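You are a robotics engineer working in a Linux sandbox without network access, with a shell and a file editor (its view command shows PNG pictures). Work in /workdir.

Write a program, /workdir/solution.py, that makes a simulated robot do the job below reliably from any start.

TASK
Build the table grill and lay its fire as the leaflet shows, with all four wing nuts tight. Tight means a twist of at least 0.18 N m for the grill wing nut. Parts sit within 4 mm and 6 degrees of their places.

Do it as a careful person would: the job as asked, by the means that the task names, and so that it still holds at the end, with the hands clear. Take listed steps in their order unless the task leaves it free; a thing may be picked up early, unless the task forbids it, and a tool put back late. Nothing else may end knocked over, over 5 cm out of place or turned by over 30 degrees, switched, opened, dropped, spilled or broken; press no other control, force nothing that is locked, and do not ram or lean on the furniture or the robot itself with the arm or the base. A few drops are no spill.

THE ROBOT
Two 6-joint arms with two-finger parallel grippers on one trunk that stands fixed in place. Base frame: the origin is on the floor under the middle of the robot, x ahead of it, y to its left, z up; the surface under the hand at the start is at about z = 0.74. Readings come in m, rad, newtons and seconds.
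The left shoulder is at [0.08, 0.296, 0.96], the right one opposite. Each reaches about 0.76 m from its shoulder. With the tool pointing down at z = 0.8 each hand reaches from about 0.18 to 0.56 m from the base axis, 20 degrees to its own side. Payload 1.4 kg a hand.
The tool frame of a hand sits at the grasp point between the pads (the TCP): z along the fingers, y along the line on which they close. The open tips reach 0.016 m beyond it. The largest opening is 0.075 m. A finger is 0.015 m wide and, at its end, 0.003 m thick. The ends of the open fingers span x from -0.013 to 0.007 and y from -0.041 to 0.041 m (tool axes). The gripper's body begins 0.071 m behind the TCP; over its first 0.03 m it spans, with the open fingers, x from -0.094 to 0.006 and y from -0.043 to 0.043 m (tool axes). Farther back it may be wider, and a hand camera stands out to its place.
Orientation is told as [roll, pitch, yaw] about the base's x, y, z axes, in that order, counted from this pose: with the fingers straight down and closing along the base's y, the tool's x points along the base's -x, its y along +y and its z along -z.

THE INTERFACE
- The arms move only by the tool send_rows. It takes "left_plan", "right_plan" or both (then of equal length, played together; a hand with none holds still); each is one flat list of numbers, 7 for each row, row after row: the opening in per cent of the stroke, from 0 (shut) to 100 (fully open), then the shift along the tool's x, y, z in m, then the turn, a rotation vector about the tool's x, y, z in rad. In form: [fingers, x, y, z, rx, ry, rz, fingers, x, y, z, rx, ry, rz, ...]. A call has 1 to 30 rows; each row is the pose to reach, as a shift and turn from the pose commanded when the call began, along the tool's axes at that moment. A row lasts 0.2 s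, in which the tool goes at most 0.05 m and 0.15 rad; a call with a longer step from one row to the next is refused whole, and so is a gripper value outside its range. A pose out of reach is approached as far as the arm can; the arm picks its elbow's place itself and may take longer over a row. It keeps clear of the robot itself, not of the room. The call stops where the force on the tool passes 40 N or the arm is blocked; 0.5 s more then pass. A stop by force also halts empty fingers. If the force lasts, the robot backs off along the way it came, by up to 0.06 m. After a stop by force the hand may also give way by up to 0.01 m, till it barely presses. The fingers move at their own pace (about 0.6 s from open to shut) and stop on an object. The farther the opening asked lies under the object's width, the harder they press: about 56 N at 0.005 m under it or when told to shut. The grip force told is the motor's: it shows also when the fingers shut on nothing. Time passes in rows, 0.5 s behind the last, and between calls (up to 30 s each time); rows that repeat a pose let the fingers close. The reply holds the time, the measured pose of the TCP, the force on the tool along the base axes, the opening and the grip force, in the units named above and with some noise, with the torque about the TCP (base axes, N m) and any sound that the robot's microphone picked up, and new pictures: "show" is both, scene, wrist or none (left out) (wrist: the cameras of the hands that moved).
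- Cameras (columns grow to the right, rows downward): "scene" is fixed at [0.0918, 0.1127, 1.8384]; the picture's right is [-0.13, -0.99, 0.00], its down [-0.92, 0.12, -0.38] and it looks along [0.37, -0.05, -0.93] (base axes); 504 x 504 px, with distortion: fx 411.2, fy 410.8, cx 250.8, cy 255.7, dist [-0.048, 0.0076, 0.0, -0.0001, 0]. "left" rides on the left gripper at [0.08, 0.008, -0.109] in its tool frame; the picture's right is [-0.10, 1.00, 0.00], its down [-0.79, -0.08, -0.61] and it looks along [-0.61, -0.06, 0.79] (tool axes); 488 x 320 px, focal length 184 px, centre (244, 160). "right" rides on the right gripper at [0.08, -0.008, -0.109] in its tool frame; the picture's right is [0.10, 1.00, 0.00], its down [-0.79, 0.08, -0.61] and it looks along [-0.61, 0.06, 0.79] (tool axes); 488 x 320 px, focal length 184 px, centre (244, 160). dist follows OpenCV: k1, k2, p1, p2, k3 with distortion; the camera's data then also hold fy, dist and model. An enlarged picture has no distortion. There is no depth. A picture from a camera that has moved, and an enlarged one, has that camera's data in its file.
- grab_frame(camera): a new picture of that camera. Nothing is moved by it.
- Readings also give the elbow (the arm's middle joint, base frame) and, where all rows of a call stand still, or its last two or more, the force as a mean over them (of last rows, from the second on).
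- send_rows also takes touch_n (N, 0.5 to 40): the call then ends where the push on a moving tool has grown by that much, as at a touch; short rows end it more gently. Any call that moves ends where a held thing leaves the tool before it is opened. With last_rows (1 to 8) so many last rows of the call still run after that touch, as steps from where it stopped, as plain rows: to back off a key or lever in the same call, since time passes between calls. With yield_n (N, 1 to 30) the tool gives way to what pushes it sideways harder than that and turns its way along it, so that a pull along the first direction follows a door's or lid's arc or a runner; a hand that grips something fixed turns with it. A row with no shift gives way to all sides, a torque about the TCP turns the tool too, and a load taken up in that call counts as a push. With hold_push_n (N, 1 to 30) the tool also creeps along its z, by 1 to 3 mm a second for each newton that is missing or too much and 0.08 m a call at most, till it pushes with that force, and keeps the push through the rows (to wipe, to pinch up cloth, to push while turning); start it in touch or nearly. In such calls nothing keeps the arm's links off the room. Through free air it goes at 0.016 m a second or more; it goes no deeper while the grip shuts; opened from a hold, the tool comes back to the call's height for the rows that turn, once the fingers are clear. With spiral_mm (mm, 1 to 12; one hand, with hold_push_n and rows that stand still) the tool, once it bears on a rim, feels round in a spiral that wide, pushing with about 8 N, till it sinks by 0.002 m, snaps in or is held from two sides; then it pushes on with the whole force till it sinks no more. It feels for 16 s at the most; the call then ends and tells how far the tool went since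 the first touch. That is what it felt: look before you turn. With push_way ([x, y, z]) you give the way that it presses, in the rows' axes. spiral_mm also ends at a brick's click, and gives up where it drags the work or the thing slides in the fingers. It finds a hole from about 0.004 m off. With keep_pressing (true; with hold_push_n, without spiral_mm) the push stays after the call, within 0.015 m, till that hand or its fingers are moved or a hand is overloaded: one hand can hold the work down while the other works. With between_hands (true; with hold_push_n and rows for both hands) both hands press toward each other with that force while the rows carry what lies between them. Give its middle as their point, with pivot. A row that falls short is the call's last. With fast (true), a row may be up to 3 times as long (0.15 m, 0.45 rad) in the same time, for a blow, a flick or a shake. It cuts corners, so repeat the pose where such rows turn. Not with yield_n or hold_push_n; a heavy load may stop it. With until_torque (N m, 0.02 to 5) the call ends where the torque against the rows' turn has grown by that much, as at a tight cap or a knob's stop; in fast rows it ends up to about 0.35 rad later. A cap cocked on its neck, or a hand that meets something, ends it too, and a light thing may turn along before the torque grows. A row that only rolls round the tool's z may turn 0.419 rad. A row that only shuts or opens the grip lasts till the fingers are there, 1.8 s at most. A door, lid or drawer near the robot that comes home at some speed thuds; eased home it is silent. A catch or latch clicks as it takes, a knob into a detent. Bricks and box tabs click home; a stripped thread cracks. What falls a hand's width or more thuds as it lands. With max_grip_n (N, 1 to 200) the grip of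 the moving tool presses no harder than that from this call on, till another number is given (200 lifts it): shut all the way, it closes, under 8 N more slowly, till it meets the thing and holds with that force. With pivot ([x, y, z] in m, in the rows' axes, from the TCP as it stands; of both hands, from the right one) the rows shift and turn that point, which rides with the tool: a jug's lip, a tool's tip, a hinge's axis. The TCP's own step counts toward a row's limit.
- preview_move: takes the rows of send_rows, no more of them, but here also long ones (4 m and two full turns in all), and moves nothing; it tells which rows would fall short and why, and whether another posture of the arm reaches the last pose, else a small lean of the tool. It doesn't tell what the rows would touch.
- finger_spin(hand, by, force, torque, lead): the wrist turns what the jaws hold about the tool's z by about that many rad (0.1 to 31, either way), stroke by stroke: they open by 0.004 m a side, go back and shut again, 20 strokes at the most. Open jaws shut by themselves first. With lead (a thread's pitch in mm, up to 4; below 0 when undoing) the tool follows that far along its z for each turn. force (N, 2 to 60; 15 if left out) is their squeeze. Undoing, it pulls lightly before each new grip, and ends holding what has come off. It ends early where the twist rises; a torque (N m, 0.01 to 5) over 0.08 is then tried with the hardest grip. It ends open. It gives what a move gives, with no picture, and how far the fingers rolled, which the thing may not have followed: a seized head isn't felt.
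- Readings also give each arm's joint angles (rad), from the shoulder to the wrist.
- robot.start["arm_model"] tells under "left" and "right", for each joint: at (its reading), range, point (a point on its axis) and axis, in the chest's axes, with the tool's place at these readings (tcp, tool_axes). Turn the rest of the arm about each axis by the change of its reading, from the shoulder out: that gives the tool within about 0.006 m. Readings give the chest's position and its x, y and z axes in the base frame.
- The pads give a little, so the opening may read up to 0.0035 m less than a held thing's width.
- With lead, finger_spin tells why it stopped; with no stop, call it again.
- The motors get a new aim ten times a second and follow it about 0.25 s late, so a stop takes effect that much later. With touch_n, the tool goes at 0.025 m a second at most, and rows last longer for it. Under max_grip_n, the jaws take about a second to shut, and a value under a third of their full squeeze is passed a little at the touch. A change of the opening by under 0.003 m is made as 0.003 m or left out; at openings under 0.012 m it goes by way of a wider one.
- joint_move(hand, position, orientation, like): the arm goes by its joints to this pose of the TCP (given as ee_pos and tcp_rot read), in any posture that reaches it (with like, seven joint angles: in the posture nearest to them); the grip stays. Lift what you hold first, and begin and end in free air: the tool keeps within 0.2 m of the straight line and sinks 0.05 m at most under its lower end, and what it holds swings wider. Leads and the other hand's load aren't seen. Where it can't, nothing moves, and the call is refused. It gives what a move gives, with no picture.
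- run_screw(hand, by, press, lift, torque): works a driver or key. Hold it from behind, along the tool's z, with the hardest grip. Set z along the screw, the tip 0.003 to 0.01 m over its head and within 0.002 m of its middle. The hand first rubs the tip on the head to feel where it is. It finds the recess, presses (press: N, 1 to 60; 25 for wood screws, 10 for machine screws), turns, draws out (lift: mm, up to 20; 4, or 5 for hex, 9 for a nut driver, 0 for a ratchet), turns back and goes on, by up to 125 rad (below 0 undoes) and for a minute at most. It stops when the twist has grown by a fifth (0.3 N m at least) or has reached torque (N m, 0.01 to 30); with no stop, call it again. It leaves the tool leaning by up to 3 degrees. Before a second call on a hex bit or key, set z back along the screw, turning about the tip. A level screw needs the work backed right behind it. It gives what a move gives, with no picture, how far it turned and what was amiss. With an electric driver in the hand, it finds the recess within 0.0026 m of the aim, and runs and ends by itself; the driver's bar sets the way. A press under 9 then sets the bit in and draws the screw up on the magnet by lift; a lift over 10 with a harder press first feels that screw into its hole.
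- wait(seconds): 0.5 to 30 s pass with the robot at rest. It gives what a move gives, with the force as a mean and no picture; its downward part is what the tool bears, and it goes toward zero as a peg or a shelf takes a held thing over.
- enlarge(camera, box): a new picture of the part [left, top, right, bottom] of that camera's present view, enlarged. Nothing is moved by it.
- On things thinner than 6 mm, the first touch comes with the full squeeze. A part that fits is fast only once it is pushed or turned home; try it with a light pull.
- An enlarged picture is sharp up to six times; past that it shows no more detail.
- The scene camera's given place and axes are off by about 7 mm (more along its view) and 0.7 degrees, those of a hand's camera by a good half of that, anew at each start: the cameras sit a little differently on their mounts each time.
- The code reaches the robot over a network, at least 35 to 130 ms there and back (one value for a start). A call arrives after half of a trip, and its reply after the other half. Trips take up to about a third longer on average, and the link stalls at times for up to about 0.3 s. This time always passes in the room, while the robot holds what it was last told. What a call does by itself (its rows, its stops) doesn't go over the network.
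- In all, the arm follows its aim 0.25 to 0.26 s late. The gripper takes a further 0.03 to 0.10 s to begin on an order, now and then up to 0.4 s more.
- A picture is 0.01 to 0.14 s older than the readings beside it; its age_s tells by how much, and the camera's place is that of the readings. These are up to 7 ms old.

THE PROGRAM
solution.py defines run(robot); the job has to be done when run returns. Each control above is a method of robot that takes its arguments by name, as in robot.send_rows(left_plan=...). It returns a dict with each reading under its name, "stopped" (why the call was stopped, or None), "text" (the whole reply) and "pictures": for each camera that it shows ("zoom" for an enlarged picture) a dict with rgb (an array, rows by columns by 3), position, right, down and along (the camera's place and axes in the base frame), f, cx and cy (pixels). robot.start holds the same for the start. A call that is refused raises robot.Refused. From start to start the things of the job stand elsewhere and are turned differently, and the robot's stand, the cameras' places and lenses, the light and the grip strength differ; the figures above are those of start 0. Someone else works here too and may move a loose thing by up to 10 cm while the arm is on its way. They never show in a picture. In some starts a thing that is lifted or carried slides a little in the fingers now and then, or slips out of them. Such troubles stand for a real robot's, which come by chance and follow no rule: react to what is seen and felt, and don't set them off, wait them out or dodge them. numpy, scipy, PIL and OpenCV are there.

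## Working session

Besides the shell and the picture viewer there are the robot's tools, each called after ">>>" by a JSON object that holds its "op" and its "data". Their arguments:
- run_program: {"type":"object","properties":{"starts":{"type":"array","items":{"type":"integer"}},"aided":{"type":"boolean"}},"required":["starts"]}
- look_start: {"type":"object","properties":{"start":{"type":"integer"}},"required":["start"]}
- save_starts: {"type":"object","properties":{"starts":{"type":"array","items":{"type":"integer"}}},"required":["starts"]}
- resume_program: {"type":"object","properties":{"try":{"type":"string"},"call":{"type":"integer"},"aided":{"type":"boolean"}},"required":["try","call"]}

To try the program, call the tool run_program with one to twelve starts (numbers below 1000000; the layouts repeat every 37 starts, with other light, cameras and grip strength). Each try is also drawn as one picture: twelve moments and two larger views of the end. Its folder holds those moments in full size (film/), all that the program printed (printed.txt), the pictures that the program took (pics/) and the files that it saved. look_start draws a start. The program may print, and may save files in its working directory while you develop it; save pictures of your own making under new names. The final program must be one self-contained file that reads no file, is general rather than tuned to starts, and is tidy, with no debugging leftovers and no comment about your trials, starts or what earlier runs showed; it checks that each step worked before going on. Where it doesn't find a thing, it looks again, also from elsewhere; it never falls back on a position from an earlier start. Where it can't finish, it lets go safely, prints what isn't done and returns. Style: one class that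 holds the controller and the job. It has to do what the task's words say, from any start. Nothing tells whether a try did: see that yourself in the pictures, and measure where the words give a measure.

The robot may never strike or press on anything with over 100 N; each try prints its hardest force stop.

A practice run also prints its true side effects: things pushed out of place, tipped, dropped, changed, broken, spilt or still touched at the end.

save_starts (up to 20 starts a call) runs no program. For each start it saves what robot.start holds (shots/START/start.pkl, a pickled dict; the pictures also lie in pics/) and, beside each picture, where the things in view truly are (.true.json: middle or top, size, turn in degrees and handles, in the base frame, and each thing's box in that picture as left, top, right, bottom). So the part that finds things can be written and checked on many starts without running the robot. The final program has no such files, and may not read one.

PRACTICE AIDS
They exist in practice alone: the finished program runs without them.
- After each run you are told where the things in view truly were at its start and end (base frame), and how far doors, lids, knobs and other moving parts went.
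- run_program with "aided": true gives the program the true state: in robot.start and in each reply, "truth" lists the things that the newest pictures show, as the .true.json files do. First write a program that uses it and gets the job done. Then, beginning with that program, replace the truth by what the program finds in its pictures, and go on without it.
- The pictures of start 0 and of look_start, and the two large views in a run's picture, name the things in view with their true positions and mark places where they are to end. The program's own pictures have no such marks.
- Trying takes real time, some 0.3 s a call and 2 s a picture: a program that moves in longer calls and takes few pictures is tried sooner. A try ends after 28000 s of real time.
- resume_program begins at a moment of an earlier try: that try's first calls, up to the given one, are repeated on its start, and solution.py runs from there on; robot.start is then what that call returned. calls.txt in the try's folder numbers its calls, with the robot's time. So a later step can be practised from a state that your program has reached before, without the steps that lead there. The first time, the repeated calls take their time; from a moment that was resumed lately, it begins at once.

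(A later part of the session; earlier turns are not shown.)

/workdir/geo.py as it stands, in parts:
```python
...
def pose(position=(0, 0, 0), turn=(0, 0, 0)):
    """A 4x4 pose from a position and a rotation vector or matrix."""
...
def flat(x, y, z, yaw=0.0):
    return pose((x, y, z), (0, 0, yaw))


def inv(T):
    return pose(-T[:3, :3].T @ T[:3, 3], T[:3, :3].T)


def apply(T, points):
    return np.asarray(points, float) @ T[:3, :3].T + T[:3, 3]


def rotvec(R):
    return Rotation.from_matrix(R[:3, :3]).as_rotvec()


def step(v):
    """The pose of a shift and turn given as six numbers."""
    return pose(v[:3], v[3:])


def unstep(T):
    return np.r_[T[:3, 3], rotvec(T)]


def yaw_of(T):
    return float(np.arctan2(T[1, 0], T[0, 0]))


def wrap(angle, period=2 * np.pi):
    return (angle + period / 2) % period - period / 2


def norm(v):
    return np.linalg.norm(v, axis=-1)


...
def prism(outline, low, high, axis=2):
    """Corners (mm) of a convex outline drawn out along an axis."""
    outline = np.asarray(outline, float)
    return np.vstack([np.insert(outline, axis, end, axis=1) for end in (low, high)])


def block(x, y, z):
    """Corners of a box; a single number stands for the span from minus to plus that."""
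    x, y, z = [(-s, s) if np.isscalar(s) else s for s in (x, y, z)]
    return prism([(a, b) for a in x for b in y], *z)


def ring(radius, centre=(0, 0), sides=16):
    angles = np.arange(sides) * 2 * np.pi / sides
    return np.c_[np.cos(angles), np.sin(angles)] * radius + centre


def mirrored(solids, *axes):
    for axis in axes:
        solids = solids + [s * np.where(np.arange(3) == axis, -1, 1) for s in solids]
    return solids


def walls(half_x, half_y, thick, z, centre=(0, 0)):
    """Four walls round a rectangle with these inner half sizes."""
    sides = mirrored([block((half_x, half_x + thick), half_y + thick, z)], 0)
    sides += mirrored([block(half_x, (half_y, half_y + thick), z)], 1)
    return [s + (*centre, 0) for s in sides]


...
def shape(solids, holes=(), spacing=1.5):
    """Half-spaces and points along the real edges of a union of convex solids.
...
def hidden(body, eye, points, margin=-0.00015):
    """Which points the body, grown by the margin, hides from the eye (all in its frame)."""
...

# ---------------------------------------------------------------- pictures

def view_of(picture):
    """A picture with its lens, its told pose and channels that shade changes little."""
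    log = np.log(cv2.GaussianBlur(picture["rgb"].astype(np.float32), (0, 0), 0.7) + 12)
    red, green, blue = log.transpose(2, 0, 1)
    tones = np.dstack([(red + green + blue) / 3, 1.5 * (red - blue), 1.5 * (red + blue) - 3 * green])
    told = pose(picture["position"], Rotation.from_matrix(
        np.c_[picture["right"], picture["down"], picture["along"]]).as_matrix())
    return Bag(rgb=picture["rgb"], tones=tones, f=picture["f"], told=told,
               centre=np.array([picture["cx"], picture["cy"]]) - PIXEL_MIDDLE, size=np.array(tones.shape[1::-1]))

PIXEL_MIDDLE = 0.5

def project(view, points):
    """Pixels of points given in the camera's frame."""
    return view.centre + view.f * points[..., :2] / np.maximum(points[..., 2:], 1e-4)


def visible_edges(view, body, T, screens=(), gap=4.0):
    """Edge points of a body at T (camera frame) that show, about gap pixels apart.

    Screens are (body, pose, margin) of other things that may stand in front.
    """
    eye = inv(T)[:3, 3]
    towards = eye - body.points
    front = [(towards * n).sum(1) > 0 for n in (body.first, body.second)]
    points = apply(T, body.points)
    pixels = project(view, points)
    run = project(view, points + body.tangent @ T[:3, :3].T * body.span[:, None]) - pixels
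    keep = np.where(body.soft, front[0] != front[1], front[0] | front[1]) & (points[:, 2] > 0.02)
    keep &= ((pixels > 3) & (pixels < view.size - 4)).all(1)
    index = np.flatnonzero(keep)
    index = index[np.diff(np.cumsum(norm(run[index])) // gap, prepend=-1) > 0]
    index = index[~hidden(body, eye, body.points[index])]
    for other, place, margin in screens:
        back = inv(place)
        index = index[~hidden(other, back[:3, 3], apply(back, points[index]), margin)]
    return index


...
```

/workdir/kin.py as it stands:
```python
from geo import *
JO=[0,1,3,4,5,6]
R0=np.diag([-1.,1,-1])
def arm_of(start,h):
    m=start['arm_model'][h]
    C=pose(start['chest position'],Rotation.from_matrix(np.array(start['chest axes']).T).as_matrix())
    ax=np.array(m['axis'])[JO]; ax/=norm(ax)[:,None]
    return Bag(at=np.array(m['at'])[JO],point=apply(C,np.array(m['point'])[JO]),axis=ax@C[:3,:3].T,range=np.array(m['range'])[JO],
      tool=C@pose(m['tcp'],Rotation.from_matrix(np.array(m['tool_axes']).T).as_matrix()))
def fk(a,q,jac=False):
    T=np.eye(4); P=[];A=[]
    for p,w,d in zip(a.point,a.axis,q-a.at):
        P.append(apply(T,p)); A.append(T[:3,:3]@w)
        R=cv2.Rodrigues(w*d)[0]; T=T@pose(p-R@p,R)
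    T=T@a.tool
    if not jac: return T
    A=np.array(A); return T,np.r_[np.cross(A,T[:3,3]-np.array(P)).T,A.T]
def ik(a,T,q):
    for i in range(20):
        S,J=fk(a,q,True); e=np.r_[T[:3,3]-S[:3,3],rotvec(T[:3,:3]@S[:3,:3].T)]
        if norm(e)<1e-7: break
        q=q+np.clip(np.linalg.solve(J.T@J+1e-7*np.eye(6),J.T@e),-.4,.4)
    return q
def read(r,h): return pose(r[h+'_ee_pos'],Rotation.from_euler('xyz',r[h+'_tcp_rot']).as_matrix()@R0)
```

```bash
cd /workdir; python3 - <<'E'
s=open('geo.py').read()
i=s.index('# ---------------------------------------------------------------- pictures')
s=s[:i]+'''# ---------------------------------------------------------------- pictures

PIXEL_MIDDLE = 0.5
PITCH = 0.5


def view_of(picture):
    """A picture with its lens and its told pose."""
    axes = Rotation.from_matrix(np.c_[picture["right"], picture["down"], picture["along"]]).as_matrix()
    return Bag(rgb=cv2.GaussianBlur(picture["rgb"].astype(np.float32), (0, 0), 0.7), f=picture["f"],
               told=pose(picture["position"], axes), size=np.array(picture["rgb"].shape[1::-1]),
               centre=np.array([picture["cx"], picture["cy"]]) - PIXEL_MIDDLE)


def halved(view):
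    rgb = cv2.pyrDown(view.rgb)
    return Bag(rgb=rgb, f=view.f / 2, told=view.told, size=np.array(rgb.shape[1::-1]), centre=view.centre / 2)


def project(view, points):
    """Pixels of points given in the camera's frame."""
    return view.centre + view.f * points[..., :2] / np.maximum(points[..., 2:], 1e-4)


def visible_edges(view, body, T, screens=(), gap=4.0):
    """Edge points of a body at T (camera frame) that show, about gap pixels apart.

    Screens are (body, pose, margin) of other things that may stand in front.
    """
    eye = inv(T)[:3, 3]
    towards = eye - body.points
    front = [(towards * n).sum(1) > 0 for n in (body.first, body.second)]
    points = apply(T, body.points)
    pixels = project(view, points)
    run = project(view, points + body.tangent @ T[:3, :3].T * body.span[:, None]) - pixels
    keep = np.where(body.soft, front[0] != front[1], front[0] | front[1]) & (points[:, 2] > 0.02)
    keep &= ((pixels > 3) & (pixels < view.size - 4)).all(1)
    index = np.flatnonzero(keep)
    index = index[np.diff(np.cumsum(norm(run[index])) // gap, prepend=-1) > 0]
    index = index[~hidden(body, eye, body.points[index])]
    for other, place, margin in screens:
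        back = inv(place)
        index = index[~hidden(other, back[:3, 3], apply(back, points[index]), margin)]
    return index


def edge_profiles(view, points, tangent, T, reach):
    """Edge strength across each edge point, and the pixels it moves for a step of T."""
    seen = apply(T, points)
    pixels = project(view, seen)
    along = project(view, seen + 1e-4 * tangent @ T[:3, :3].T) - pixels
    along /= norm(along)[:, None] + 1e-12
    across = along[:, ::-1] * (-1, 1)
    half = int(reach / PITCH) + 1
    offsets = np.arange(-half, half + 1) * PITCH
    colour = 0
    for shift in (-1.5, 0, 1.5):
        at = ((pixels + shift * along)[:, None] + offsets[:, None] * across[:, None]).astype(np.float32)
        colour = colour + cv2.remap(view.rgb, at, None, cv2.INTER_CUBIC, borderMode=cv2.BORDER_REPLICATE) / 3
    slope = (colour[:, 2:] - colour[:, :-2]) / (2 * PITCH)
    colour = cv2.blur(colour, (9, 1))[:, 1:-1] + 10
    level = norm(colour)
    shade = (slope * colour).sum(2) / level
    tint = np.maximum((slope ** 2).sum(2) - shade ** 2, 0)
    strength = np.sqrt(shade ** 2 + 9 * tint) / (cv2.dilate(level, np.ones((1, 13))) + 20)
    push = np.c_[across, -(across * seen[:, :2]).sum(1) / seen[:, 2]] * view.f / seen[:, 2:] @ T[:3, :3]
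    return strength, np.c_[push, np.cross(points, push)]


def peaks_of(strength):
    """Offsets (pixels) and merits (0 to 1) of the edges along each profile."""
    before, here, after = strength[:, :-2], strength[:, 1:-1], strength[:, 2:]
    bend = np.minimum(before + after - 2 * here, -1e-9)
    offset = (np.arange(here.shape[1]) - here.shape[1] // 2 + np.clip((before - after) / (2 * bend), -1, 1)) * PITCH
    return offset, np.where((here >= before) & (here > after), here ** 2 / (here ** 2 + 0.035 ** 2), 0)


def settle(peaks, slope, spread, guess, widths):
    """Refine a step so that edge points lie on edges; spread scales the step, in which 1 is likely."""
    offset, merit = peaks
    rows, slope = np.arange(len(slope)), slope @ spread
    for width in widths:
        miss = offset - (slope @ guess)[:, None]
        fit = merit * np.exp(-0.5 * (miss / width) ** 2)
        best = fit.argmax(1)
        weight = fit[rows, best] * 0.15
        information = slope.T @ (slope * weight[:, None]) + np.eye(len(guess))
        guess = np.linalg.solve(information, slope.T @ (weight * offset[rows, best]))
    return guess, fit[rows, best], information


def align(view, items, T, spread, screens=(), search=True, gap=4.0):
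    """Move T (a frame in the camera's) till the edges of the items in it match the picture.

    Items are (body, pose in the frame); spread (6 x n) maps unit normal numbers to likely steps of T.
    """
    start, total, result = T, np.zeros(spread.shape[1]), None
    levels = [view]
    for stage in range(3):
        points, tangent = [], []
        for i, (body, place) in enumerate(items):
            others = [(b, T @ p, -0.00015) for j, (b, p) in enumerate(items) if j != i] + list(screens)
            index = visible_edges(view, body, T @ place, others, gap)
            points.append(apply(place, body.points[index]))
            tangent.append(body.tangent[index] @ place[:3, :3].T)
        points, tangent = np.vstack(points), np.vstack(tangent)
        if len(points) < 8:
            return Bag(T=start, score=0.0, count=0, information=np.eye(spread.shape[1]), moved=total * 0, points=points, fit=np.zeros(len(points)))
        if stage == 0 and search:
            total = coarse_step(view, points, tangent, T, spread)
        else:
            strength, slope = edge_profiles(view, points, tangent, T, 7)
            offset, merit = peaks_of(strength)
            offset = offset + (slope @ spread @ total)[:, None]
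            widths = (1.2, 1, 0.8, 0.8, 0.8) if stage == 2 else (2.5, 2, 1.5, 1.5, 1.2, 1.2)
            total, fit, information = settle((offset, merit), slope, spread, total, widths)
        T = start @ step(spread @ total)
    return Bag(T=T, score=float(fit.mean()), count=len(fit), information=information, moved=total, points=points, fit=fit)


def coarse_step(view, points, tangent, T, spread):
    """Search the three ways in which the likely steps move the picture most."""
    pick = np.linspace(0, len(points) - 1, min(len(points), 260)).astype(int)
    points, tangent = points[pick], tangent[pick]
    slope = edge_profiles(view, points, tangent, T, 1)[1] @ spread
    _, sizes, ways = np.linalg.svd(slope / np.sqrt(len(slope)), full_matrices=False)
    while np.prod(np.maximum(sizes[:3], 1)) > 300:
        view, sizes = halved(view), sizes / 2
    reach = min(4.5 * norm(sizes) + 4, 120)
    strength, slope = edge_profiles(view, points, tangent, T, reach)
    peaks = peaks_of(strength)
    merit = cv2.GaussianBlur(cv2.dilate(peaks[1].astype(np.float32), np.ones((1, 5))), (0, 0), 2, sigmaY=1e-3)
    axes = [np.linspace(-3, 3, 2 * int(2.5 * s) + 1) if s > 0.4 else [0.0] for s in sizes[:3]]
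    grid = np.stack(np.meshgrid(*axes, indexing="ij"), -1).reshape(-1, len(axes))
    grid = (grid[norm(grid) <= 3.3] @ ways[:3]).astype(np.float32)
    scores = np.zeros(len(grid), np.float32)
    for row, move in zip(merit, (slope @ spread / PITCH).astype(np.float32)):
        scores += row.take((grid @ move + len(row) / 2).astype(np.int32), mode="clip")
    scores = scores / len(merit) - 0.004 * norm(grid) ** 2
    best = (-np.inf, None)
    for _ in range(8):
        guess = grid[scores.argmax()]
        scores[norm((grid - guess) @ ways.T * sizes) < 2.5] = -1
        guess, fit, _ = settle(peaks, slope, spread, guess, (3, 2.5, 2, 2, 1.5, 1.5, 1.2, 1.2))
        best = max(best, (fit.mean() - 0.004 * guess @ guess, guess), key=lambda pair: pair[0])
    return best[1]
'''
open('geo.py','w').write(s)
E
cat > parts.py <<'E'
from geo import *
P0=dict(
plate=dict(t=4,sx=100,sy=55,si=8.8,sw=3,sh=24,rx=76.5,ry=41.5,rw=3,rh=7),
pan=dict(x=75,y=40,h=16,w=2,r=6),
leg=dict(a=8,h=62,r=3,H=90),
bowl=dict(ix=82,iy=47.5,w=3,h=45,ft=3,fx=115,fy=68,f0=85,hr=4.2,sx=45,si=11,sw=3,sd=4,so=3,sz=25,lw=8,lt=3),
handle=dict(x=11,y=70,h=14,hr=3.8,hy=55),
grate=dict(x=80,y=45.5,t=6,fw=5,bp=12,bw=4,f1=16,f2=32,f3=72,ft=1.5,fy0=12,fy1=28,h=15),
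rack=dict(y=49.5,r=1.5,z=5.5,bx=80,by=45,bw=2,bh=4,p=9.8,hx=69,hy=25,hr=3,hz=34),
shield=dict(x=80,t=1.5,h=78,b=20,tx=45,tw=10,c=12,cz=12),
nut=dict(r=8,h=8,hr=3,w0=5,w1=17,wt=2,wh=18,wz=8),
stand=dict(x=15,y=85,h=20),
)
def arc(cx,cy,r,a0,a1,n): return [(cx+r*np.cos(a),cy+r*np.sin(a)) for a in np.linspace(a0,a1,n)]
def build(name,p=None,spacing=1.5):
    p=Bag(**(p or P0.get(name,{}))); holes=[]
    if name=='plate':
        S=[block(120,75,(0,p.t))]+walls(p.rx,p.ry,p.rw,(p.t,p.rh))+mirrored(walls(p.si,p.si,p.sw,(p.t,p.sh),(p.sx,p.sy)),0,1)
    if name=='pan':
        o=[(p.x,0)]+arc(p.x-p.r,p.y-p.r,p.r,0,np.pi/2,4)+[(0,p.y)]
        i=[(p.x-p.w,0)]+arc(p.x-p.r,p.y-p.r,p.r-p.w,0,np.pi/2,4)+[(0,p.y-p.w)]
        S=mirrored([prism([o[k],o[k+1],i[k],i[k+1]],0,p.h) for k in range(5)],0,1)+[block(p.x-p.w,p.y-p.w,(0,2))]
    if name=='leg': S=[block(p.a,p.a,(0,p.h)),prism(ring(p.r),p.h,p.H)]
    if name=='bowl':
        S=walls(p.ix,p.iy,p.w,(0,p.h))+mirrored([block((p.f0,p.fx),p.fy,(p.h-p.ft,p.h))],0)
        y=p.iy+p.w
        S+=mirrored([block((p.sx-p.si-p.sw,p.sx-p.si),(y,y+p.sd),(p.sz,p.h)),block((p.sx+p.si,p.sx+p.si+p.sw),(y,y+p.sd),(p.sz,p.h)),block((p.sx-p.si-p.sw,p.sx+p.si+p.sw),(y+p.sd,y+p.sd+p.so),(p.sz,p.h))],0)
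        S+=mirrored([block(p.ix,(p.iy-p.lw,p.iy),(0,p.lt))],1)
        holes=[(a*100,b*55,p.h,p.hr) for a in(1,-1) for b in(1,-1)]
    if name=='handle': S=[block(p.x,p.y,(0,p.h))]; holes=[(0,b*p.hy,p.h,p.hr) for b in(1,-1)]
    if name=='grate':
        S=walls(p.x-p.fw,p.y-p.fw,p.fw,(0,p.t))+[block(p.x-p.fw,(k*p.bp-p.bw,k*p.bp+p.bw),(0,p.t)) for k in np.arange(-2.5,3)]
        S+=mirrored([block((f-p.ft,f+p.ft),(p.fy0,p.fy1),(p.t,p.h)) for f in(p.f1,p.f2,p.f3)],0,1)
    if name=='log': S=[prism(ring(16,(0,13.86),6),-25,25,1)]
    if name=='lighter': S=[prism(ring(9),0,30)]
    if name=='rack':
        S=[prism(ring(p.r,(k*p.p,p.z),12),-p.y,p.y,1) for k in range(-8,9)]+mirrored([block(p.bx,(p.by-p.bw,p.by+p.bw),(0,p.bh))],1)
        S+=mirrored([prism(ring(p.hr,(p.hx,p.hz),12),-p.hy+3,p.hy-3,1)]+mirrored([prism(ring(p.hr,(p.hx,p.hy),12),p.z,p.hz-3)],1),0)
    if name=='shield':
        S=[prism([(s*a,b) for s in(1,-1) for a,b in[(p.x,p.b),(p.x,p.h-p.cz),(p.x-p.c,p.h)]],-p.t,p.t,1)]+mirrored([block((p.tx-p.tw,p.tx+p.tw),p.t,(0,p.b))],0)
    if name=='nut':
        S=[prism(ring(p.r),0,p.h)]+mirrored([prism([(p.w0,2),(p.r,2),(p.w1,p.wz),(p.w1,p.wh),(p.r+1,p.wh),(p.w0,p.h)],-p.wt,p.wt,1)],0); holes=[(0,0,p.h,p.hr)]
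    if name=='stand': S=[block(p.x,p.y,(0,p.h))]
    return shape(S,holes,spacing)
E
cat > viz.py <<'E'
from geo import *
import json,glob,pickle
np.set_printoptions(precision=4,suppress=True,linewidth=170)
def load(f):
    c=json.load(open(f[:-4]+'.json')); c['rgb']=cv2.imread(f)[...,::-1].copy(); v=view_of(c); v.raw=c['rgb']; v.name=f; return v
def draw(v,sets,sc=2,gamma=0.7,crop=False,size=None):
    raw=getattr(v,'raw',v.rgb)
    im=(255*(np.clip(raw,0,255)/255.)**gamma).astype(np.uint8)[...,::-1]
    pxs=[project(v,P) for P,_ in sets]; o=np.zeros(2)
    if crop and sum(map(len,pxs)):
        a=np.vstack(pxs); lo=np.maximum(a.min(0)-15,0).astype(int); hi=(a.max(0)+15).astype(int); im=im[lo[1]:hi[1],lo[0]:hi[0]]; o=lo
    if size: sc=min(size[0]/im.shape[1],size[1]/im.shape[0])
    im=cv2.resize(im,None,fx=sc,fy=sc,interpolation=cv2.INTER_CUBIC)
    for px,(P,w) in zip(pxs,sets):
        for k,p in enumerate(px):
            col=w if isinstance(w,tuple) else ((0,255,0) if w[k]>0.3 else (255,0,255))
            cv2.circle(im,tuple((((p-o+0.5)*sc-0.5)*16).round().astype(int).tolist()),10,col,-1,cv2.LINE_AA,4)
    return im
def sheet(ims,cols,out,labels=None):
    h=max(i.shape[0] for i in ims); w=max(i.shape[1] for i in ims)
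    M=np.zeros(((len(ims)+cols-1)//cols*h,cols*w,3),np.uint8)
    for k,i in enumerate(ims):
        r,c=divmod(k,cols); M[r*h:r*h+i.shape[0],c*w:c*w+i.shape[1]]=i
        if labels: cv2.putText(M,labels[k],(c*w+3,r*h+13),0,0.45,(0,255,255),1)
    cv2.imwrite(out,M)
E
cat > t1.py <<'E'
from viz import *; from parts import *
import time
D='runs/003_start0/pics/'
tr=dict(plate=(5,.464,.054,.74,90),pan=(6,.373,.306,.74,-151),bowl=(8,.59,.388,.74,98),grate=(9,.587,-.216,.74,-79),rack=(10,.423,-.176,.74,-103),shield=(11,.584,-.005,.744,-90),leg=(7,.585,.187,.744,-90),nut=(6,.397,.415,.74,177),handle=(12,.304,-.079,.74,16))
ims=[]
off=np.zeros(3)
for n,(k,x,y,z,a) in tr.items():
    t=time.time(); b=build(n); t1=time.time()
    v=load(D+f'{k:03d}_zoom.png')
    T=inv(v.told)@flat(x+off[0],y+off[1],z+off[2],np.radians(a))
    sp=np.diag([.008,.008,.005,.01,.01,.015]) if n=='plate' else np.diag([.003,.003,.001,.005,.005,.015])
    r=align(v,[(b,np.eye(4))],T,sp,gap=3)
    W=v.told@r.T
    if n=='plate': off=W[:3,3]-[x,y,z]
    print(n,len(b.points),r.count,round(r.score,2),unstep(W)-[x,y,z,0,0,np.radians(a)],t1-t,time.time()-t1)
    ims.append(draw(v,[(apply(r.T,r.points),r.fit)],crop=True,size=(640,520)))
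sheet(ims,3,'v/a.png')
E
python3 t1.py
```

```text
plate 2360 1587 0.59 [ 0.0065 -0.0134 -0.0102  0.0027  0.0127  0.0134] 0.06762838363647461 0.10806703567504883
pan 1072 672 0.6 [ 0.004  -0.0141 -0.0113 -0.0045 -0.0018  0.0045] 0.03581380844116211 0.04219222068786621
bowl 2528 1458 0.71 [ 0.0024 -0.0124 -0.0136  0.0006  0.0134  0.0188] 0.03601193428039551 0.05011105537414551
grate 4232 2775 0.47 [ 0.0052 -0.0135 -0.0092  0.0092 -0.0065  0.018 ] 0.05876445770263672 0.07024502754211426
rack 16036 2948 0.69 [ 0.0074 -0.0159 -0.011   0.0015 -0.0036  0.0085] 0.3781607151031494 0.08846306800842285
shield 688 411 0.53 [ 0.0053 -0.0095 -0.0103  0.0006 -0.0027  0.0149] 0.0034902095794677734 0.05369901657104492
leg 572 145 0.65 [ 0.0043 -0.0124 -0.0103 -0.0018 -0.0031  0.0011] 0.003099679946899414 0.026272058486938477
nut 282 126 0.72 [ 0.0019 -0.0152 -0.0104 -0.0004 -0.0002  0.0031] 0.0033881664276123047 0.02067112922668457
handle 500 363 0.88 [ 0.0079 -0.0153 -0.0103 -0.0005  0.0011  0.0093] 0.001683950424194336 0.0332341194152832
```

View /workdir/v/a.png

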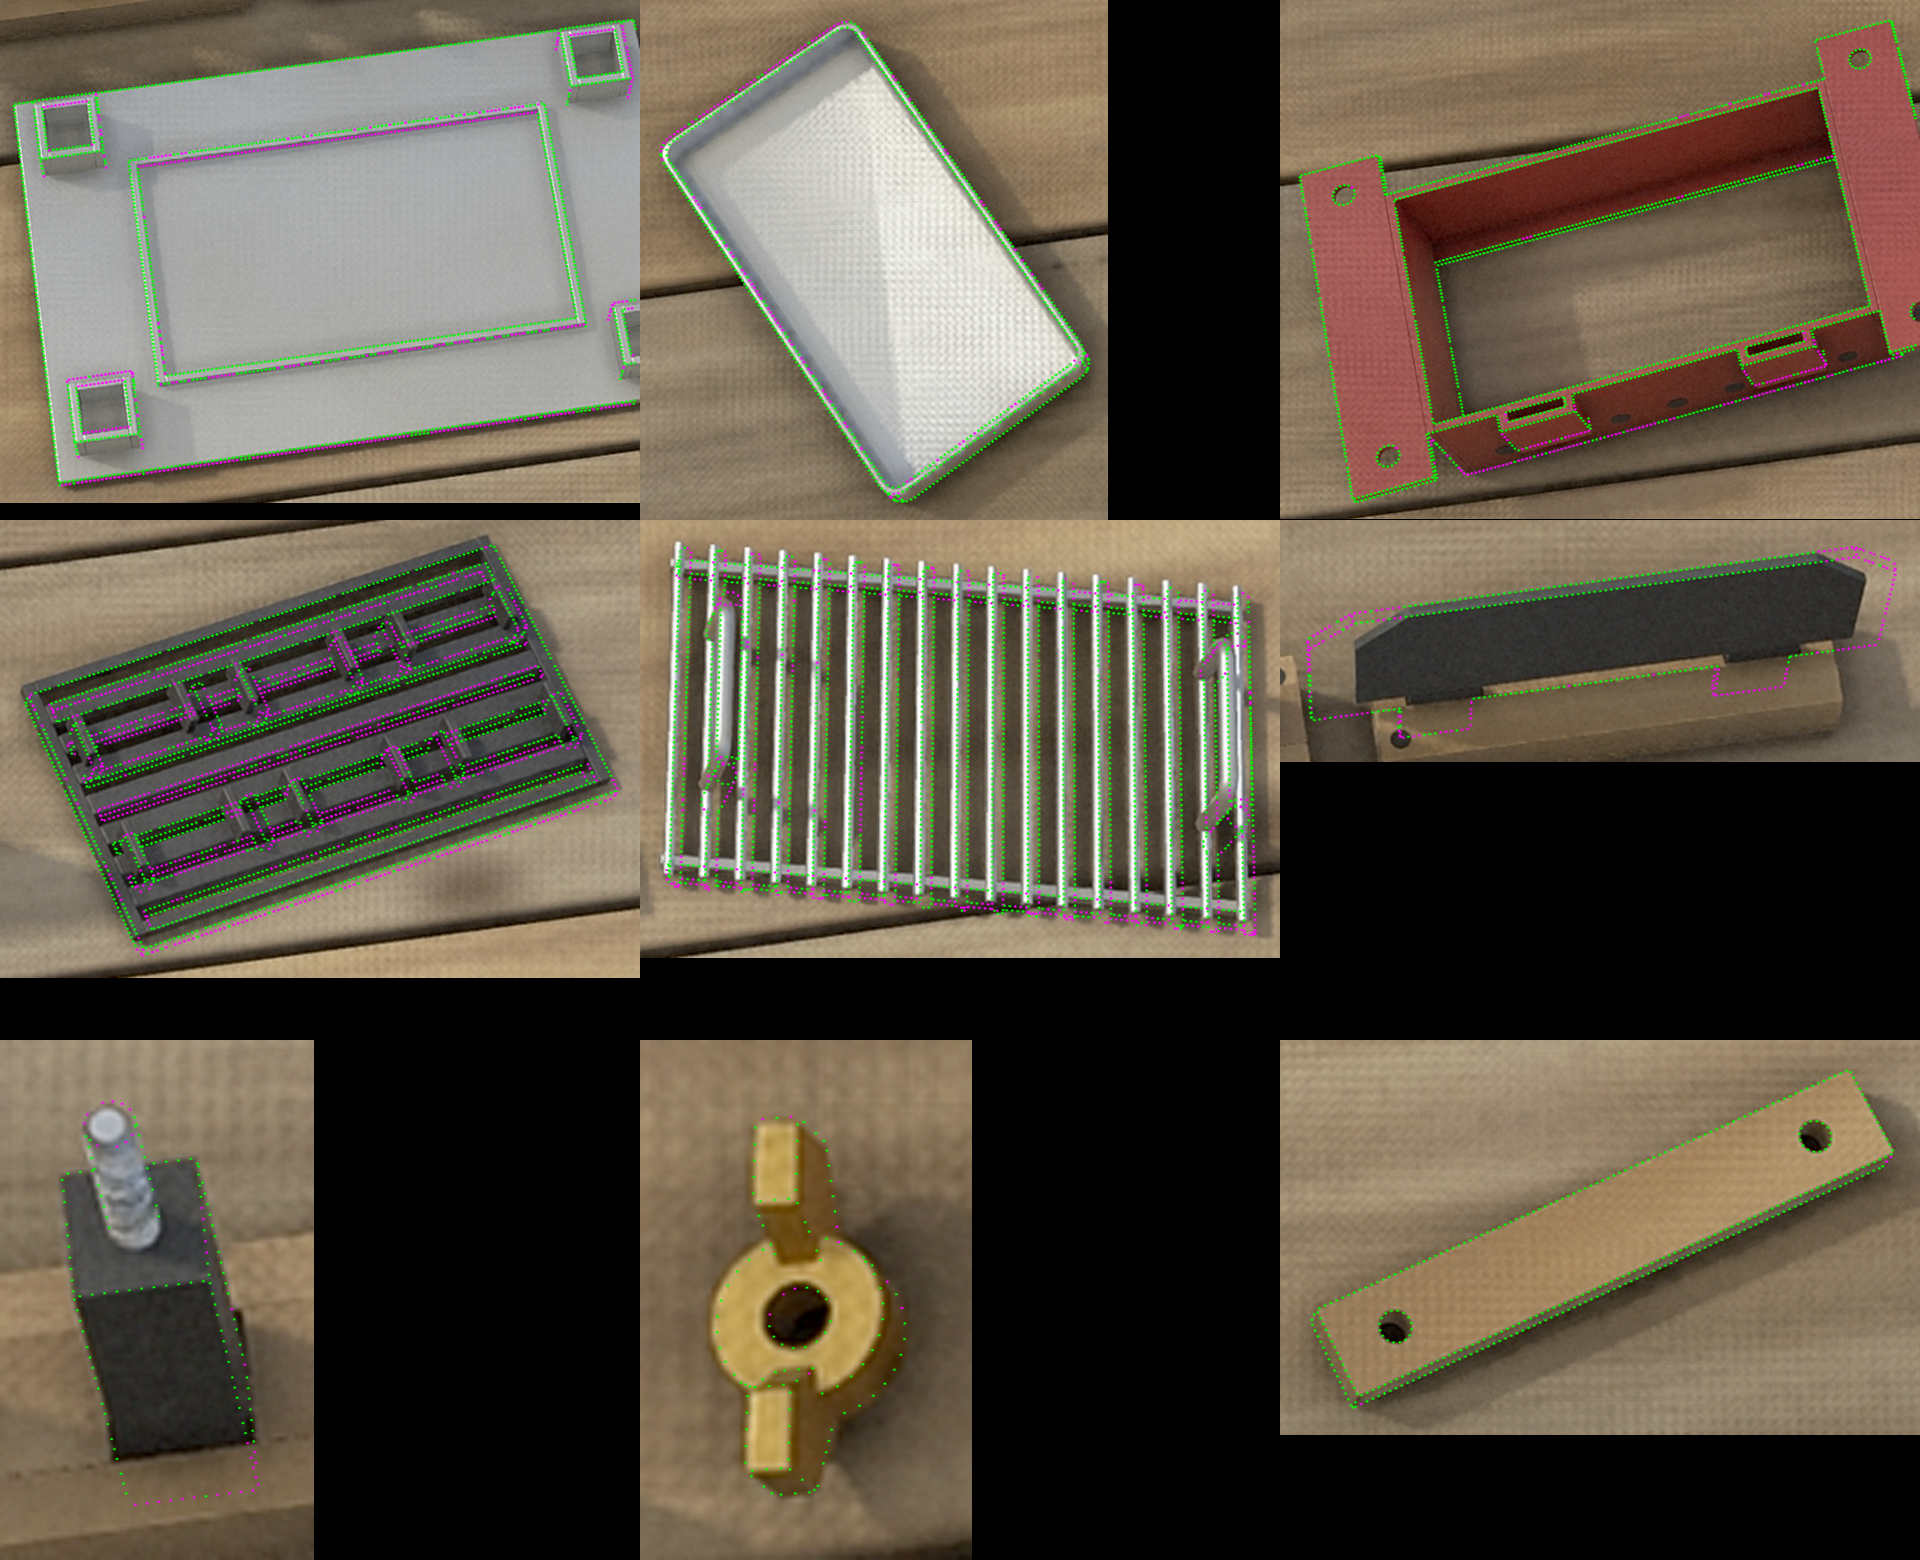

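```bash
cd /workdir; python3 - <<'E'
s=open('geo.py').read()
s=s.replace('''def yaw_of(T):''','''def carry(T):
    """The 6x6 matrix that turns a small step of a frame at T into the same step of the outer frame."""
    R = T[:3, :3]
    return np.block([[R, np.cross(T[:3, 3], R.T).T], [np.zeros((3, 3)), R]])


def yaw_of(T):''')
open('geo.py','w').write(s)
E
cat > t2.py <<'E'
from viz import *; from parts import *; from kin import *
D='runs/004_start0/'
L=pickle.load(open(D+'log.pkl','rb')); st=L[0][2]
fs=sorted(f for f in glob.glob(D+'pics/*.png') if '/000' not in f)
b=build('plate'); W=flat(.464,.054,.74,np.pi/2)
body=shape([block((-94,6),43,(-110,-71))]+mirrored([np.array([[-13,37.5,16],[-5,37.5,16],[-9,41,16],[-40,37.5,-71],[6,37.5,-71],[-40,60,-71],[6,60,-71]],float)],1))
k=0; ims=[]; out=[]
for i,(n,a,r) in enumerate(L):
    if n!='grab_frame': continue
    h=a['camera']; v=load(fs[k]); k+=1; rd=L[i-1][2]; tool=read(rd,h)
    T=inv(v.told)@W
    sp=carry(inv(W)@tool@pose((0,0,-.1)))@np.diag([.004,.004,.004,.045,.045,.03])
    scr=[(body,inv(v.told)@tool,0.006)]
    f=align(v,[(b,np.eye(4))],T,sp,scr)
    f=align(v,[(b,np.eye(4))],f.T,sp*.3,scr)
    f=align(v,[(b,np.eye(4))],f.T,sp*.3,scr,gap=2,search=False)
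    C=W@inv(f.T); E=C@inv(v.told)@tool
    print(h,f.count,round(f.score,2),(E[:3,3]-tool[:3,3]).round(4)*1000,np.degrees(rotvec(E@inv(tool))).round(2),np.array(rd[h+'_joint angles'])[JO])
    out.append((h,np.array(rd[h+'_joint angles'])[JO],tool,v.told,C,f.score,f.count))
    if k%4==0: ims.append(draw(v,[(apply(f.T,f.points),f.fit)],sc=1))
sheet(ims[:9],3,'v/a.png'); pickle.dump((st,out),open('cal0.pkl','wb'))
E
python3 t2.py
```

```text
right 794 0.77 [ 1.5  1.6 -4.2] [-0.25 -0.83 -1.87] [ 0.78   0.86   0.913  1.07   1.663 -0.026]
right 797 0.78 [ 2.2  1.8 -5.1] [-0.43 -1.   -1.87] [ 0.78   1.147  0.34   1.436  1.653 -0.065]
right 796 0.78 [ 2.1  1.6 -5. ] [-0.32 -0.97 -1.86] [ 0.78   1.147  0.34   1.436  1.655 -0.068]
right 793 0.78 [ 2.2  1.9 -4.6] [-0.37 -1.06 -1.8 ] [ 0.78   1.154  0.319  1.456  1.653 -0.066]
right 794 0.78 [ 2.3  1.9 -4.7] [-0.37 -1.05 -1.8 ] [ 0.78   1.154  0.319  1.456  1.653 -0.066]
right 791 0.78 [ 2.5  2.  -4.3] [-0.37 -1.14 -1.77] [ 0.78   1.176  0.274  1.48   1.653 -0.059]
right 849 0.77 [ 2.5  2.1 -6.2] [-0.63 -0.91 -1.72] [ 0.785  1.182  0.304  1.515  1.655 -0.028]
right 759 0.73 [ 0.6  2.3 -5.1] [-1.27 -0.02 -1.74] [ 0.611  1.002  0.564  1.525  1.375 -0.649]
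right 832 0.75 [ 1.9  1.8 -4.9] [-0.98 -0.59 -1.82] [0.625 0.792 1.059 1.096 1.45  0.236]
right 846 0.78 [ 2.7  1.7 -4.7] [-0.59 -0.94 -1.84] [0.66  1.103 0.408 1.487 1.515 0.185]
right 844 0.78 [ 2.5  2.5 -4.6] [-0.68 -0.95 -1.69] [0.656 1.14  0.342 1.529 1.511 0.154]
right 852 0.77 [ 2.3  2.3 -5.1] [-0.73 -0.91 -1.72] [0.656 1.138 0.372 1.515 1.511 0.136]
right 849 0.79 [ 2.4  2.1 -5.3] [-0.72 -0.94 -1.64] [0.658 1.136 0.389 1.513 1.513 0.136]
right 841 0.77 [ 2.7  1.9 -4.9] [-0.58 -1.   -1.83] [0.66  1.145 0.326 1.543 1.511 0.112]
right 855 0.77 [ 2.4  1.6 -5.7] [-0.78 -0.91 -1.81] [0.66  1.143 0.361 1.527 1.511 0.101]
right 854 0.78 [ 2.5  1.4 -5. ] [-0.77 -0.94 -1.86] [0.66  1.145 0.361 1.527 1.511 0.101]
right 851 0.78 [ 2.8  1.5 -5.1] [-0.67 -0.89 -1.86] [0.663 1.145 0.361 1.527 1.517 0.098]
right 852 0.78 [ 2.4  1.5 -5.4] [-0.65 -0.96 -1.76] [0.668 1.143 0.368 1.527 1.527 0.143]
right 849 0.73 [ 1.3  0.6 -4.5] [-0.99 -0.15 -2.02] [ 0.702  0.757  1.15   0.99   1.539 -0.691]
right 758 0.78 [ 2.1  1.6 -4.3] [-0.21 -0.77 -1.7 ] [ 0.782  1.127  0.311  1.517  1.642 -0.223]
right 761 0.77 [ 2.4  1.4 -4.7] [-0.23 -0.76 -1.7 ] [ 0.78   1.131  0.309  1.518  1.642 -0.22 ]
right 798 0.78 [ 2.4  1.7 -5. ] [-0.42 -0.6  -1.74] [ 0.78   1.133  0.34   1.511  1.641 -0.22 ]
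left 602 0.79 [-3.4  4.9  4.8] [0.97 1.78 3.6 ] [ 0.482  0.833  0.951  1.485  1.696 -0.099]
left 604 0.78 [-3.5  4.3  3.2] [1.17 1.65 3.58] [ 0.482  0.833  0.949  1.485  1.696 -0.099]
left 698 0.75 [-4.5  7.2 -0.5] [1.74 2.59 3.43] [0.674 0.798 0.923 1.457 1.658 1.073]
left 715 0.76 [-4.1  4.9  0.6] [1.4  2.34 3.  ] [0.639 0.841 0.794 1.482 1.628 1.028]
left 689 0.76 [-4.2  5.2  1.2] [1.33 2.47 3.03] [0.632 0.871 0.777 1.478 1.63  0.831]
left 561 0.8 [-4.3  4.6  4.9] [0.75 2.71 3.  ] [0.401 0.71  1.166 1.34  1.435 0.091]
left 731 0.8 [-3.5  6.9  1.4] [1.5  1.91 3.22] [ 0.559  0.866  0.838  1.478  1.548 -0.272]
left 661 0.76 [-3.   7.8 -0.5] [1.72 1.88 3.28] [ 0.62   0.819  0.885  1.492  1.635 -0.613]
left 691 0.74 [-4.4  8.3  1.3] [0.72 3.43 2.61] [ 0.412  0.499  1.442  1.127  1.36  -0.853]
left 809 0.78 [-2.5  7.7 -1.3] [1.68 2.26 3.01] [ 0.681  0.883  0.757  1.484  1.682 -0.164]
left 835 0.79 [-2.7  6.7 -1.6] [1.62 2.43 2.84] [ 0.677  0.906  0.726  1.478  1.682 -0.101]
left 836 0.79 [-2.9  6.8 -1.7] [1.61 2.44 2.81] [ 0.677  0.908  0.724  1.48   1.682 -0.101]
left 689 0.76 [-4.5  8.1 -1.5] [1.96 3.06 3.25] [0.726 0.606 1.293 1.197 1.841 0.215]
left 810 0.79 [-6.4  9.9 -6.3] [2.57 4.25 2.89] [0.644 0.967 0.686 1.468 1.761 0.239]
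left 838 0.8 [-2.5  6.5 -0.8] [1.39 2.59 2.81] [0.642 0.972 0.679 1.468 1.759 0.258]
left 778 0.74 [-1.9  6.9 -1.8] [1.67 2.26 3.45] [0.654 0.967 0.721 1.478 1.756 0.456]
left 779 0.83 [-4.   6.6  4.5] [0.27 3.07 2.62] [ 0.37   0.819  1.021  1.295  1.388 -0.023]
left 734 0.8 [-5.4  4.2  3.4] [0.12 3.71 2.45] [0.412 0.967 0.691 1.461 1.436 0.084]
left 733 0.8 [-5.4  4.4  3.3] [0.1  3.66 2.48] [0.412 0.967 0.691 1.461 1.436 0.084]
left 634 0.73 [-5.7  7.6 -0.6] [1.81 3.37 3.51] [0.723 0.562 1.435 1.115 1.761 0.857]
left 774 0.8 [-5.9  7.3  0.1] [0.78 3.81 2.4 ] [ 0.473  0.428  1.539  0.97   1.506 -0.18 ]
left 746 0.8 [-5.8  3.7  2.6] [0.09 4.03 2.21] [0.391 0.951 0.668 1.461 1.412 0.009]
```

View /workdir/v/a.png

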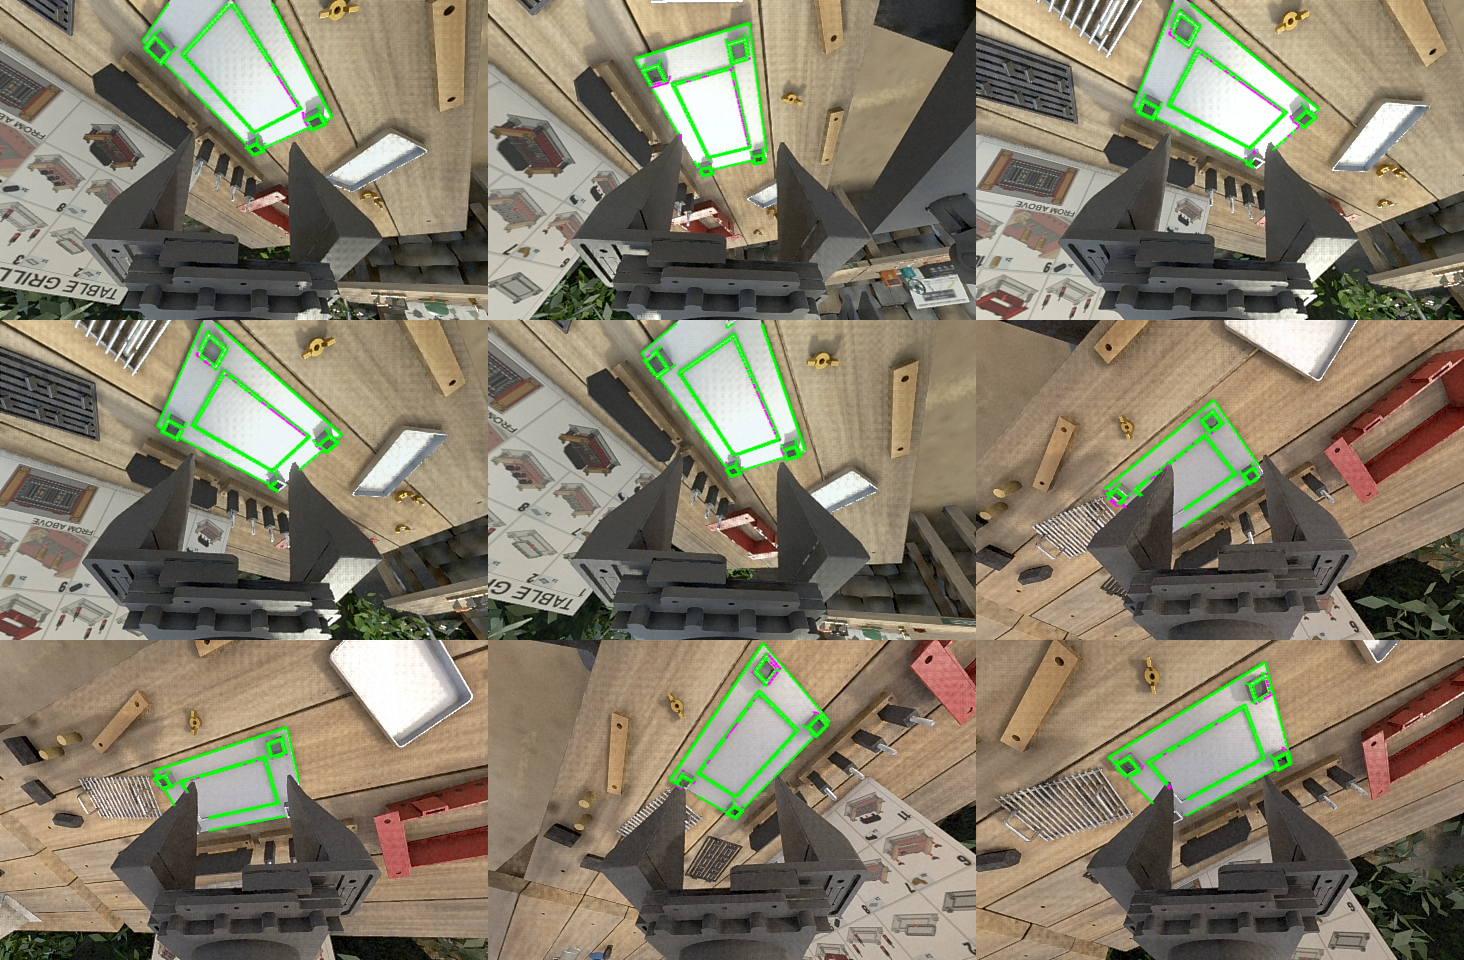

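```bash
cd /workdir; cat > dev2.py <<'E'
from kin import *
import pickle,time
np.set_printoptions(precision=4,suppress=True,linewidth=170)
def tool(p,yaw=0,tilt=0,az=0):
    # tilt: fingers lean toward azimuth az
    return pose(p,cv2.Rodrigues(np.array([np.sin(az),-np.cos(az),0.])*tilt)[0]@cv2.Rodrigues(np.array([0,0,float(yaw)]))[0]@R0)
class Dev:
    def __init__(s,robot):
        s.r=robot; s.st=robot.start; s.log=[('start',{},s.strip(robot.start))]
        s.A={h:arm_of(robot.start,h) for h in('left','right')}
        s.g={h:100 for h in s.A}; s.aim={h:s.q(h) for h in s.A}
    def strip(s,d):
        d=dict(d); d['pictures']={k:{a:b for a,b in v.items() if a!='rgb'} for k,v in d.get('pictures',{}).items()}; return d
    def call(s,name,**k):
        t=time.time(); r=getattr(s.r,name)(**k)
        if 'left_ee_pos' in r: s.st=r
        x=s.strip(r); x['wall']=time.time()-t; s.log.append((name,k,x)); return r
    def q(s,h): return np.array(s.st[h+'_joint angles'])[JO]
    def solve(s,h,T,m=0.05):
        a=s.A[h]; b=a.point[0]; w=apply(T,[-0.044,0,-0.24])-b
        q=ik(a,T,np.array([np.arctan2(w[1],w[0])*a.axis[0,2],.6,1.2,1.,1.57,0]))
        q[5]=wrap(q[5])
        ok=norm(unstep(inv(fk(a,q))@T))<1e-4 and (q>a.range[:,0]+m).all() and (q<a.range[:,1]-m).all() and q[2]>0.38
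        return q if ok else None
    def jgo(s,h,q,g=None,hold=0,speed=0.045,**k):
        if g is not None: s.g[h]=g
        a=s.A[h]; q0=s.aim[h]
        for n in range(1,200):
            Ts=[fk(a,q0+(q-q0)*i/n) for i in range(n+1)]
            d=[unstep(inv(x)@y) for x,y in zip(Ts,Ts[1:])]
            if max(norm(x[:3]) for x in d)<speed and max(norm(x[3:]) for x in d)<0.13: break
        Ts+=[Ts[-1]]*hold
        for i in range(0,len(Ts)-1,18):
            rows=[[s.g[h],*unstep(inv(Ts[i])@T)] for T in Ts[i+1:i+19]]
            r=s.call('send_rows',**{h+'_plan':[float(v) for v in np.ravel(rows)]},**k)
            if r['stopped'] or 'out of reach' in r['text']: print('STOP',r['stopped'],[l for l in r['text'].split('\n') if 'reach' in l])
        s.aim[h]=q; s.log[-1][2]['aim']=q
        return r
    def jmove(s,h,q):
        T=fk(s.A[h],q)
        r=s.call('joint_move',hand=h,position=T[:3,3].tolist(),orientation=Rotation.from_matrix(T[:3,:3]@R0).as_euler('xyz').tolist())
        s.aim[h]=q; s.log[-1][2]['aim']=q; return r
    def zoom(s,cam,box): return s.call('enlarge',camera=cam,box=[int(round(v)) for v in box])['pictures']['zoom']
    def grab(s,cam): return s.call('grab_frame',camera=cam)['pictures'][cam]
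    def save(s): pickle.dump(s.log,open('log.pkl','wb'))
CAM={'left':pose((.08,.008,-.108),(-.4955,-.547,1.601)),'right':pose((.08,-.008,-.110),(-.5336,-.4825,1.415))}
def box_at(px,half):
    hw,hh=half,half*320/488
    u=np.clip(px[0],hw,488-hw); v=np.clip(px[1],hh,320-hh)
    return [u-hw,v-hh,u+hw,v+hh]
def pix(T,h,P):
    p=apply(inv(T@CAM[h]),P); return np.array([244,160])+183.6*p[...,:2]/p[...,2:]
E
cat > solution.py <<'E'
import sys; sys.path.insert(0,'/workdir')
from dev2 import *
def run(robot):
    d=Dev(robot); t0=time.time(); print('t0',t0)
    tr=robot.start['truth']; pl=[t for t in tr if 'plate' in t['name']][0]; P=np.array(pl['centre'])
    lx=[t for t in tr if 'leg' in t['name']][0]['centre'][0]
    rng=np.random.default_rng(0)
    try:
        park={h:d.solve(h,tool((0.22,0.52*sg,0.98),0.8*sg)) for h,sg in(('left',1),('right',-1))}
        for h in park: print(d.jmove(h,park[h])['text'][-300:],d.q(h)-park[h])
        for h in('right','left'):
            n=0
            while n<30:
                T=tool(P+[rng.uniform(-.15,.13),rng.uniform(-.17,.17),rng.uniform(.125,.2)],rng.uniform(-2.6,2.6),rng.uniform(0,.55),rng.uniform(-3.14,3.14))
                q=d.solve(h,T)
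                if q is None: continue
                px=pix(T,h,P)
                if not(120<px[0]<368 and 45<px[1]<135): continue
                if apply(T,[[-.1,.05,-.07],[-.1,-.05,-.07],[.1,0,-.11]])[:,0].max()>lx+.06: continue
                if min(fk(d.A[h],d.aim[h]+(q-d.aim[h])*t)[2,3] for t in np.linspace(0,1,9))<0.87: continue
                d.jgo(h,q); d.grab(h); n+=1
                if n%3==0:
                    for j in range(2):
                        q=q+rng.choice([-1,1],6)*0.035
                        d.jgo(h,q,speed=0.01 if j else 0.04)
                    d.grab(h)
            d.jgo(h,d.solve(h,tool((0.3,0.2*np.sign(d.A[h].point[0,1]),0.98))))
            for g in (100,60,30,12,0,100):
                d.jgo(h,d.aim[h],g=g,hold=2); d.zoom(h,[164,105,324,210])
            d.jgo(h,park[h])
    finally: d.save(); print('t1',time.time())
E
```

```text
(no output)
```

>>> {"op": "run_program", "data": {"starts": [0,2,4,5], "aided": true}}

```text
start 0: the simulator could not run this start; take another

start 2: the simulator could not run this start; take another

start 4: the simulator could not run this start; take another

start 5: the simulator could not run this start; take another
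```

```bash
cd /workdir; ls runs; for r in $(ls runs | tail -4); do grep -E "^t[01]|STOP" runs/$r/printed.txt; done; cat runs/$(ls runs | tail -1)/printed.txt | head -30
```

```text
001_start0
003_start0
004_start0
005_start0
005_start2
005_start4
005_start5
t0 1798936420.1445868
t0 1798936420.1632614
t0 1798936420.161721
t0 1798936420.8759744
t0 1798936420.8759744
.4]
right_ft_torque: [0.05, -0.02, 0.01]
right_grip_width: 0.0751
right_grip_force: 0.1
right_joint angles: [0.335, 0.311, 0.0, 1.555, 1.264, 1.559, 0.335]
right_elbow: [0.1551, -0.267, 1.2111]
chest position: [0.0, 0.0001, 0.96]
chest axes: [[1.0, 0.0001, 0.0], [-0.0001, 1.0, 0.0], [0.0, 0.0, 1.0]] [ 0.0008 -0.0005 -0.01   -0.007   0.0072  0.0073]
]
right_ft_torque: [0.01, -0.01, -0.11]
right_grip_width: 0.0751
right_grip_force: 0.0
right_joint angles: [-0.92, 0.18, 0.0, 1.639, 1.314, 1.571, -0.119]
right_elbow: [0.1009, -0.3541, 1.2201]
chest position: [0.0, 0.0001, 0.96]
chest axes: [[1.0, -0.0002, 0.0], [0.0002, 1.0, 0.0], [0.0, 0.0, 1.0]] [ 0.0018  0.0142 -0.0066 -0.0162  0.0002  0.0032]
```

```bash
cd /workdir; ps aux | grep -v grep | grep -E "python" | head; for r in runs/005*; do ls $r $r/pics | head -12 | tr '\n' ' '; ls $r/pics | wc -l; tail -2 $r/calls.txt; done; cat > t3.py <<'E'
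from dev2 import *
st=pickle.load(open('shots/0/start.pkl','rb'))
class R: start=st
d=Dev(R); rng=np.random.default_rng(0); P=np.array([.464,.054,.752]); lx=.585; h='right'
d.aim[h]=d.solve(h,tool((0.22,-0.52,0.98),-0.8))
c=np.zeros(5,int)
for i in range(1500):
    T=tool(P+[rng.uniform(-.15,.13),rng.uniform(-.17,.17),rng.uniform(.125,.2)],rng.uniform(-2.6,2.6),rng.uniform(0,.55),rng.uniform(-3.14,3.14))
    q=d.solve(h,T)
    if q is None: c[0]+=1; continue
    px=pix(T,h,P)
    if not(120<px[0]<368 and 45<px[1]<135): c[1]+=1; continue
    if apply(T,[[-.1,.05,-.07],[-.1,-.05,-.07],[.1,0,-.11]])[:,0].max()>lx+.06: c[2]+=1; continue
    if min(fk(d.A[h],d.aim[h]+(q-d.aim[h])*t)[2,3] for t in np.linspace(0,1,9))<0.87: c[3]+=1; continue
    c[4]+=1
print(c)
E
timeout 200 python3 t3.py
```

```text
runs/005_start0: pics printed.txt solution.py  runs/005_start0/pics: 000_left.json 000_left.png 000_right.json 000_right.png 000_scene.json 000_scene.png 130
runs/005_start2: pics printed.txt solution.py  runs/005_start2/pics: 000_left.json 000_left.png 000_right.json 000_right.png 000_scene.json 000_scene.png 22
runs/005_start4: pics printed.txt solution.py  runs/005_start4/pics: 000_left.json 000_left.png 000_right.json 000_right.png 000_scene.json 000_scene.png 78
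runs/005_start5: pics printed.txt solution.py  runs/005_start5/pics: 000_left.json 000_left.png 000_right.json 000_right.png 000_scene.json 000_scene.png 62
[1203  172    0    0  125]tail: cannot open 'runs/005_start0/calls.txt' for reading: No such file or directory
tail: cannot open 'runs/005_start2/calls.txt' for reading: No such file or directory
tail: cannot open 'runs/005_start4/calls.txt' for reading: No such file or directory
tail: cannot open 'runs/005_start5/calls.txt' for reading: No such file or directory
```

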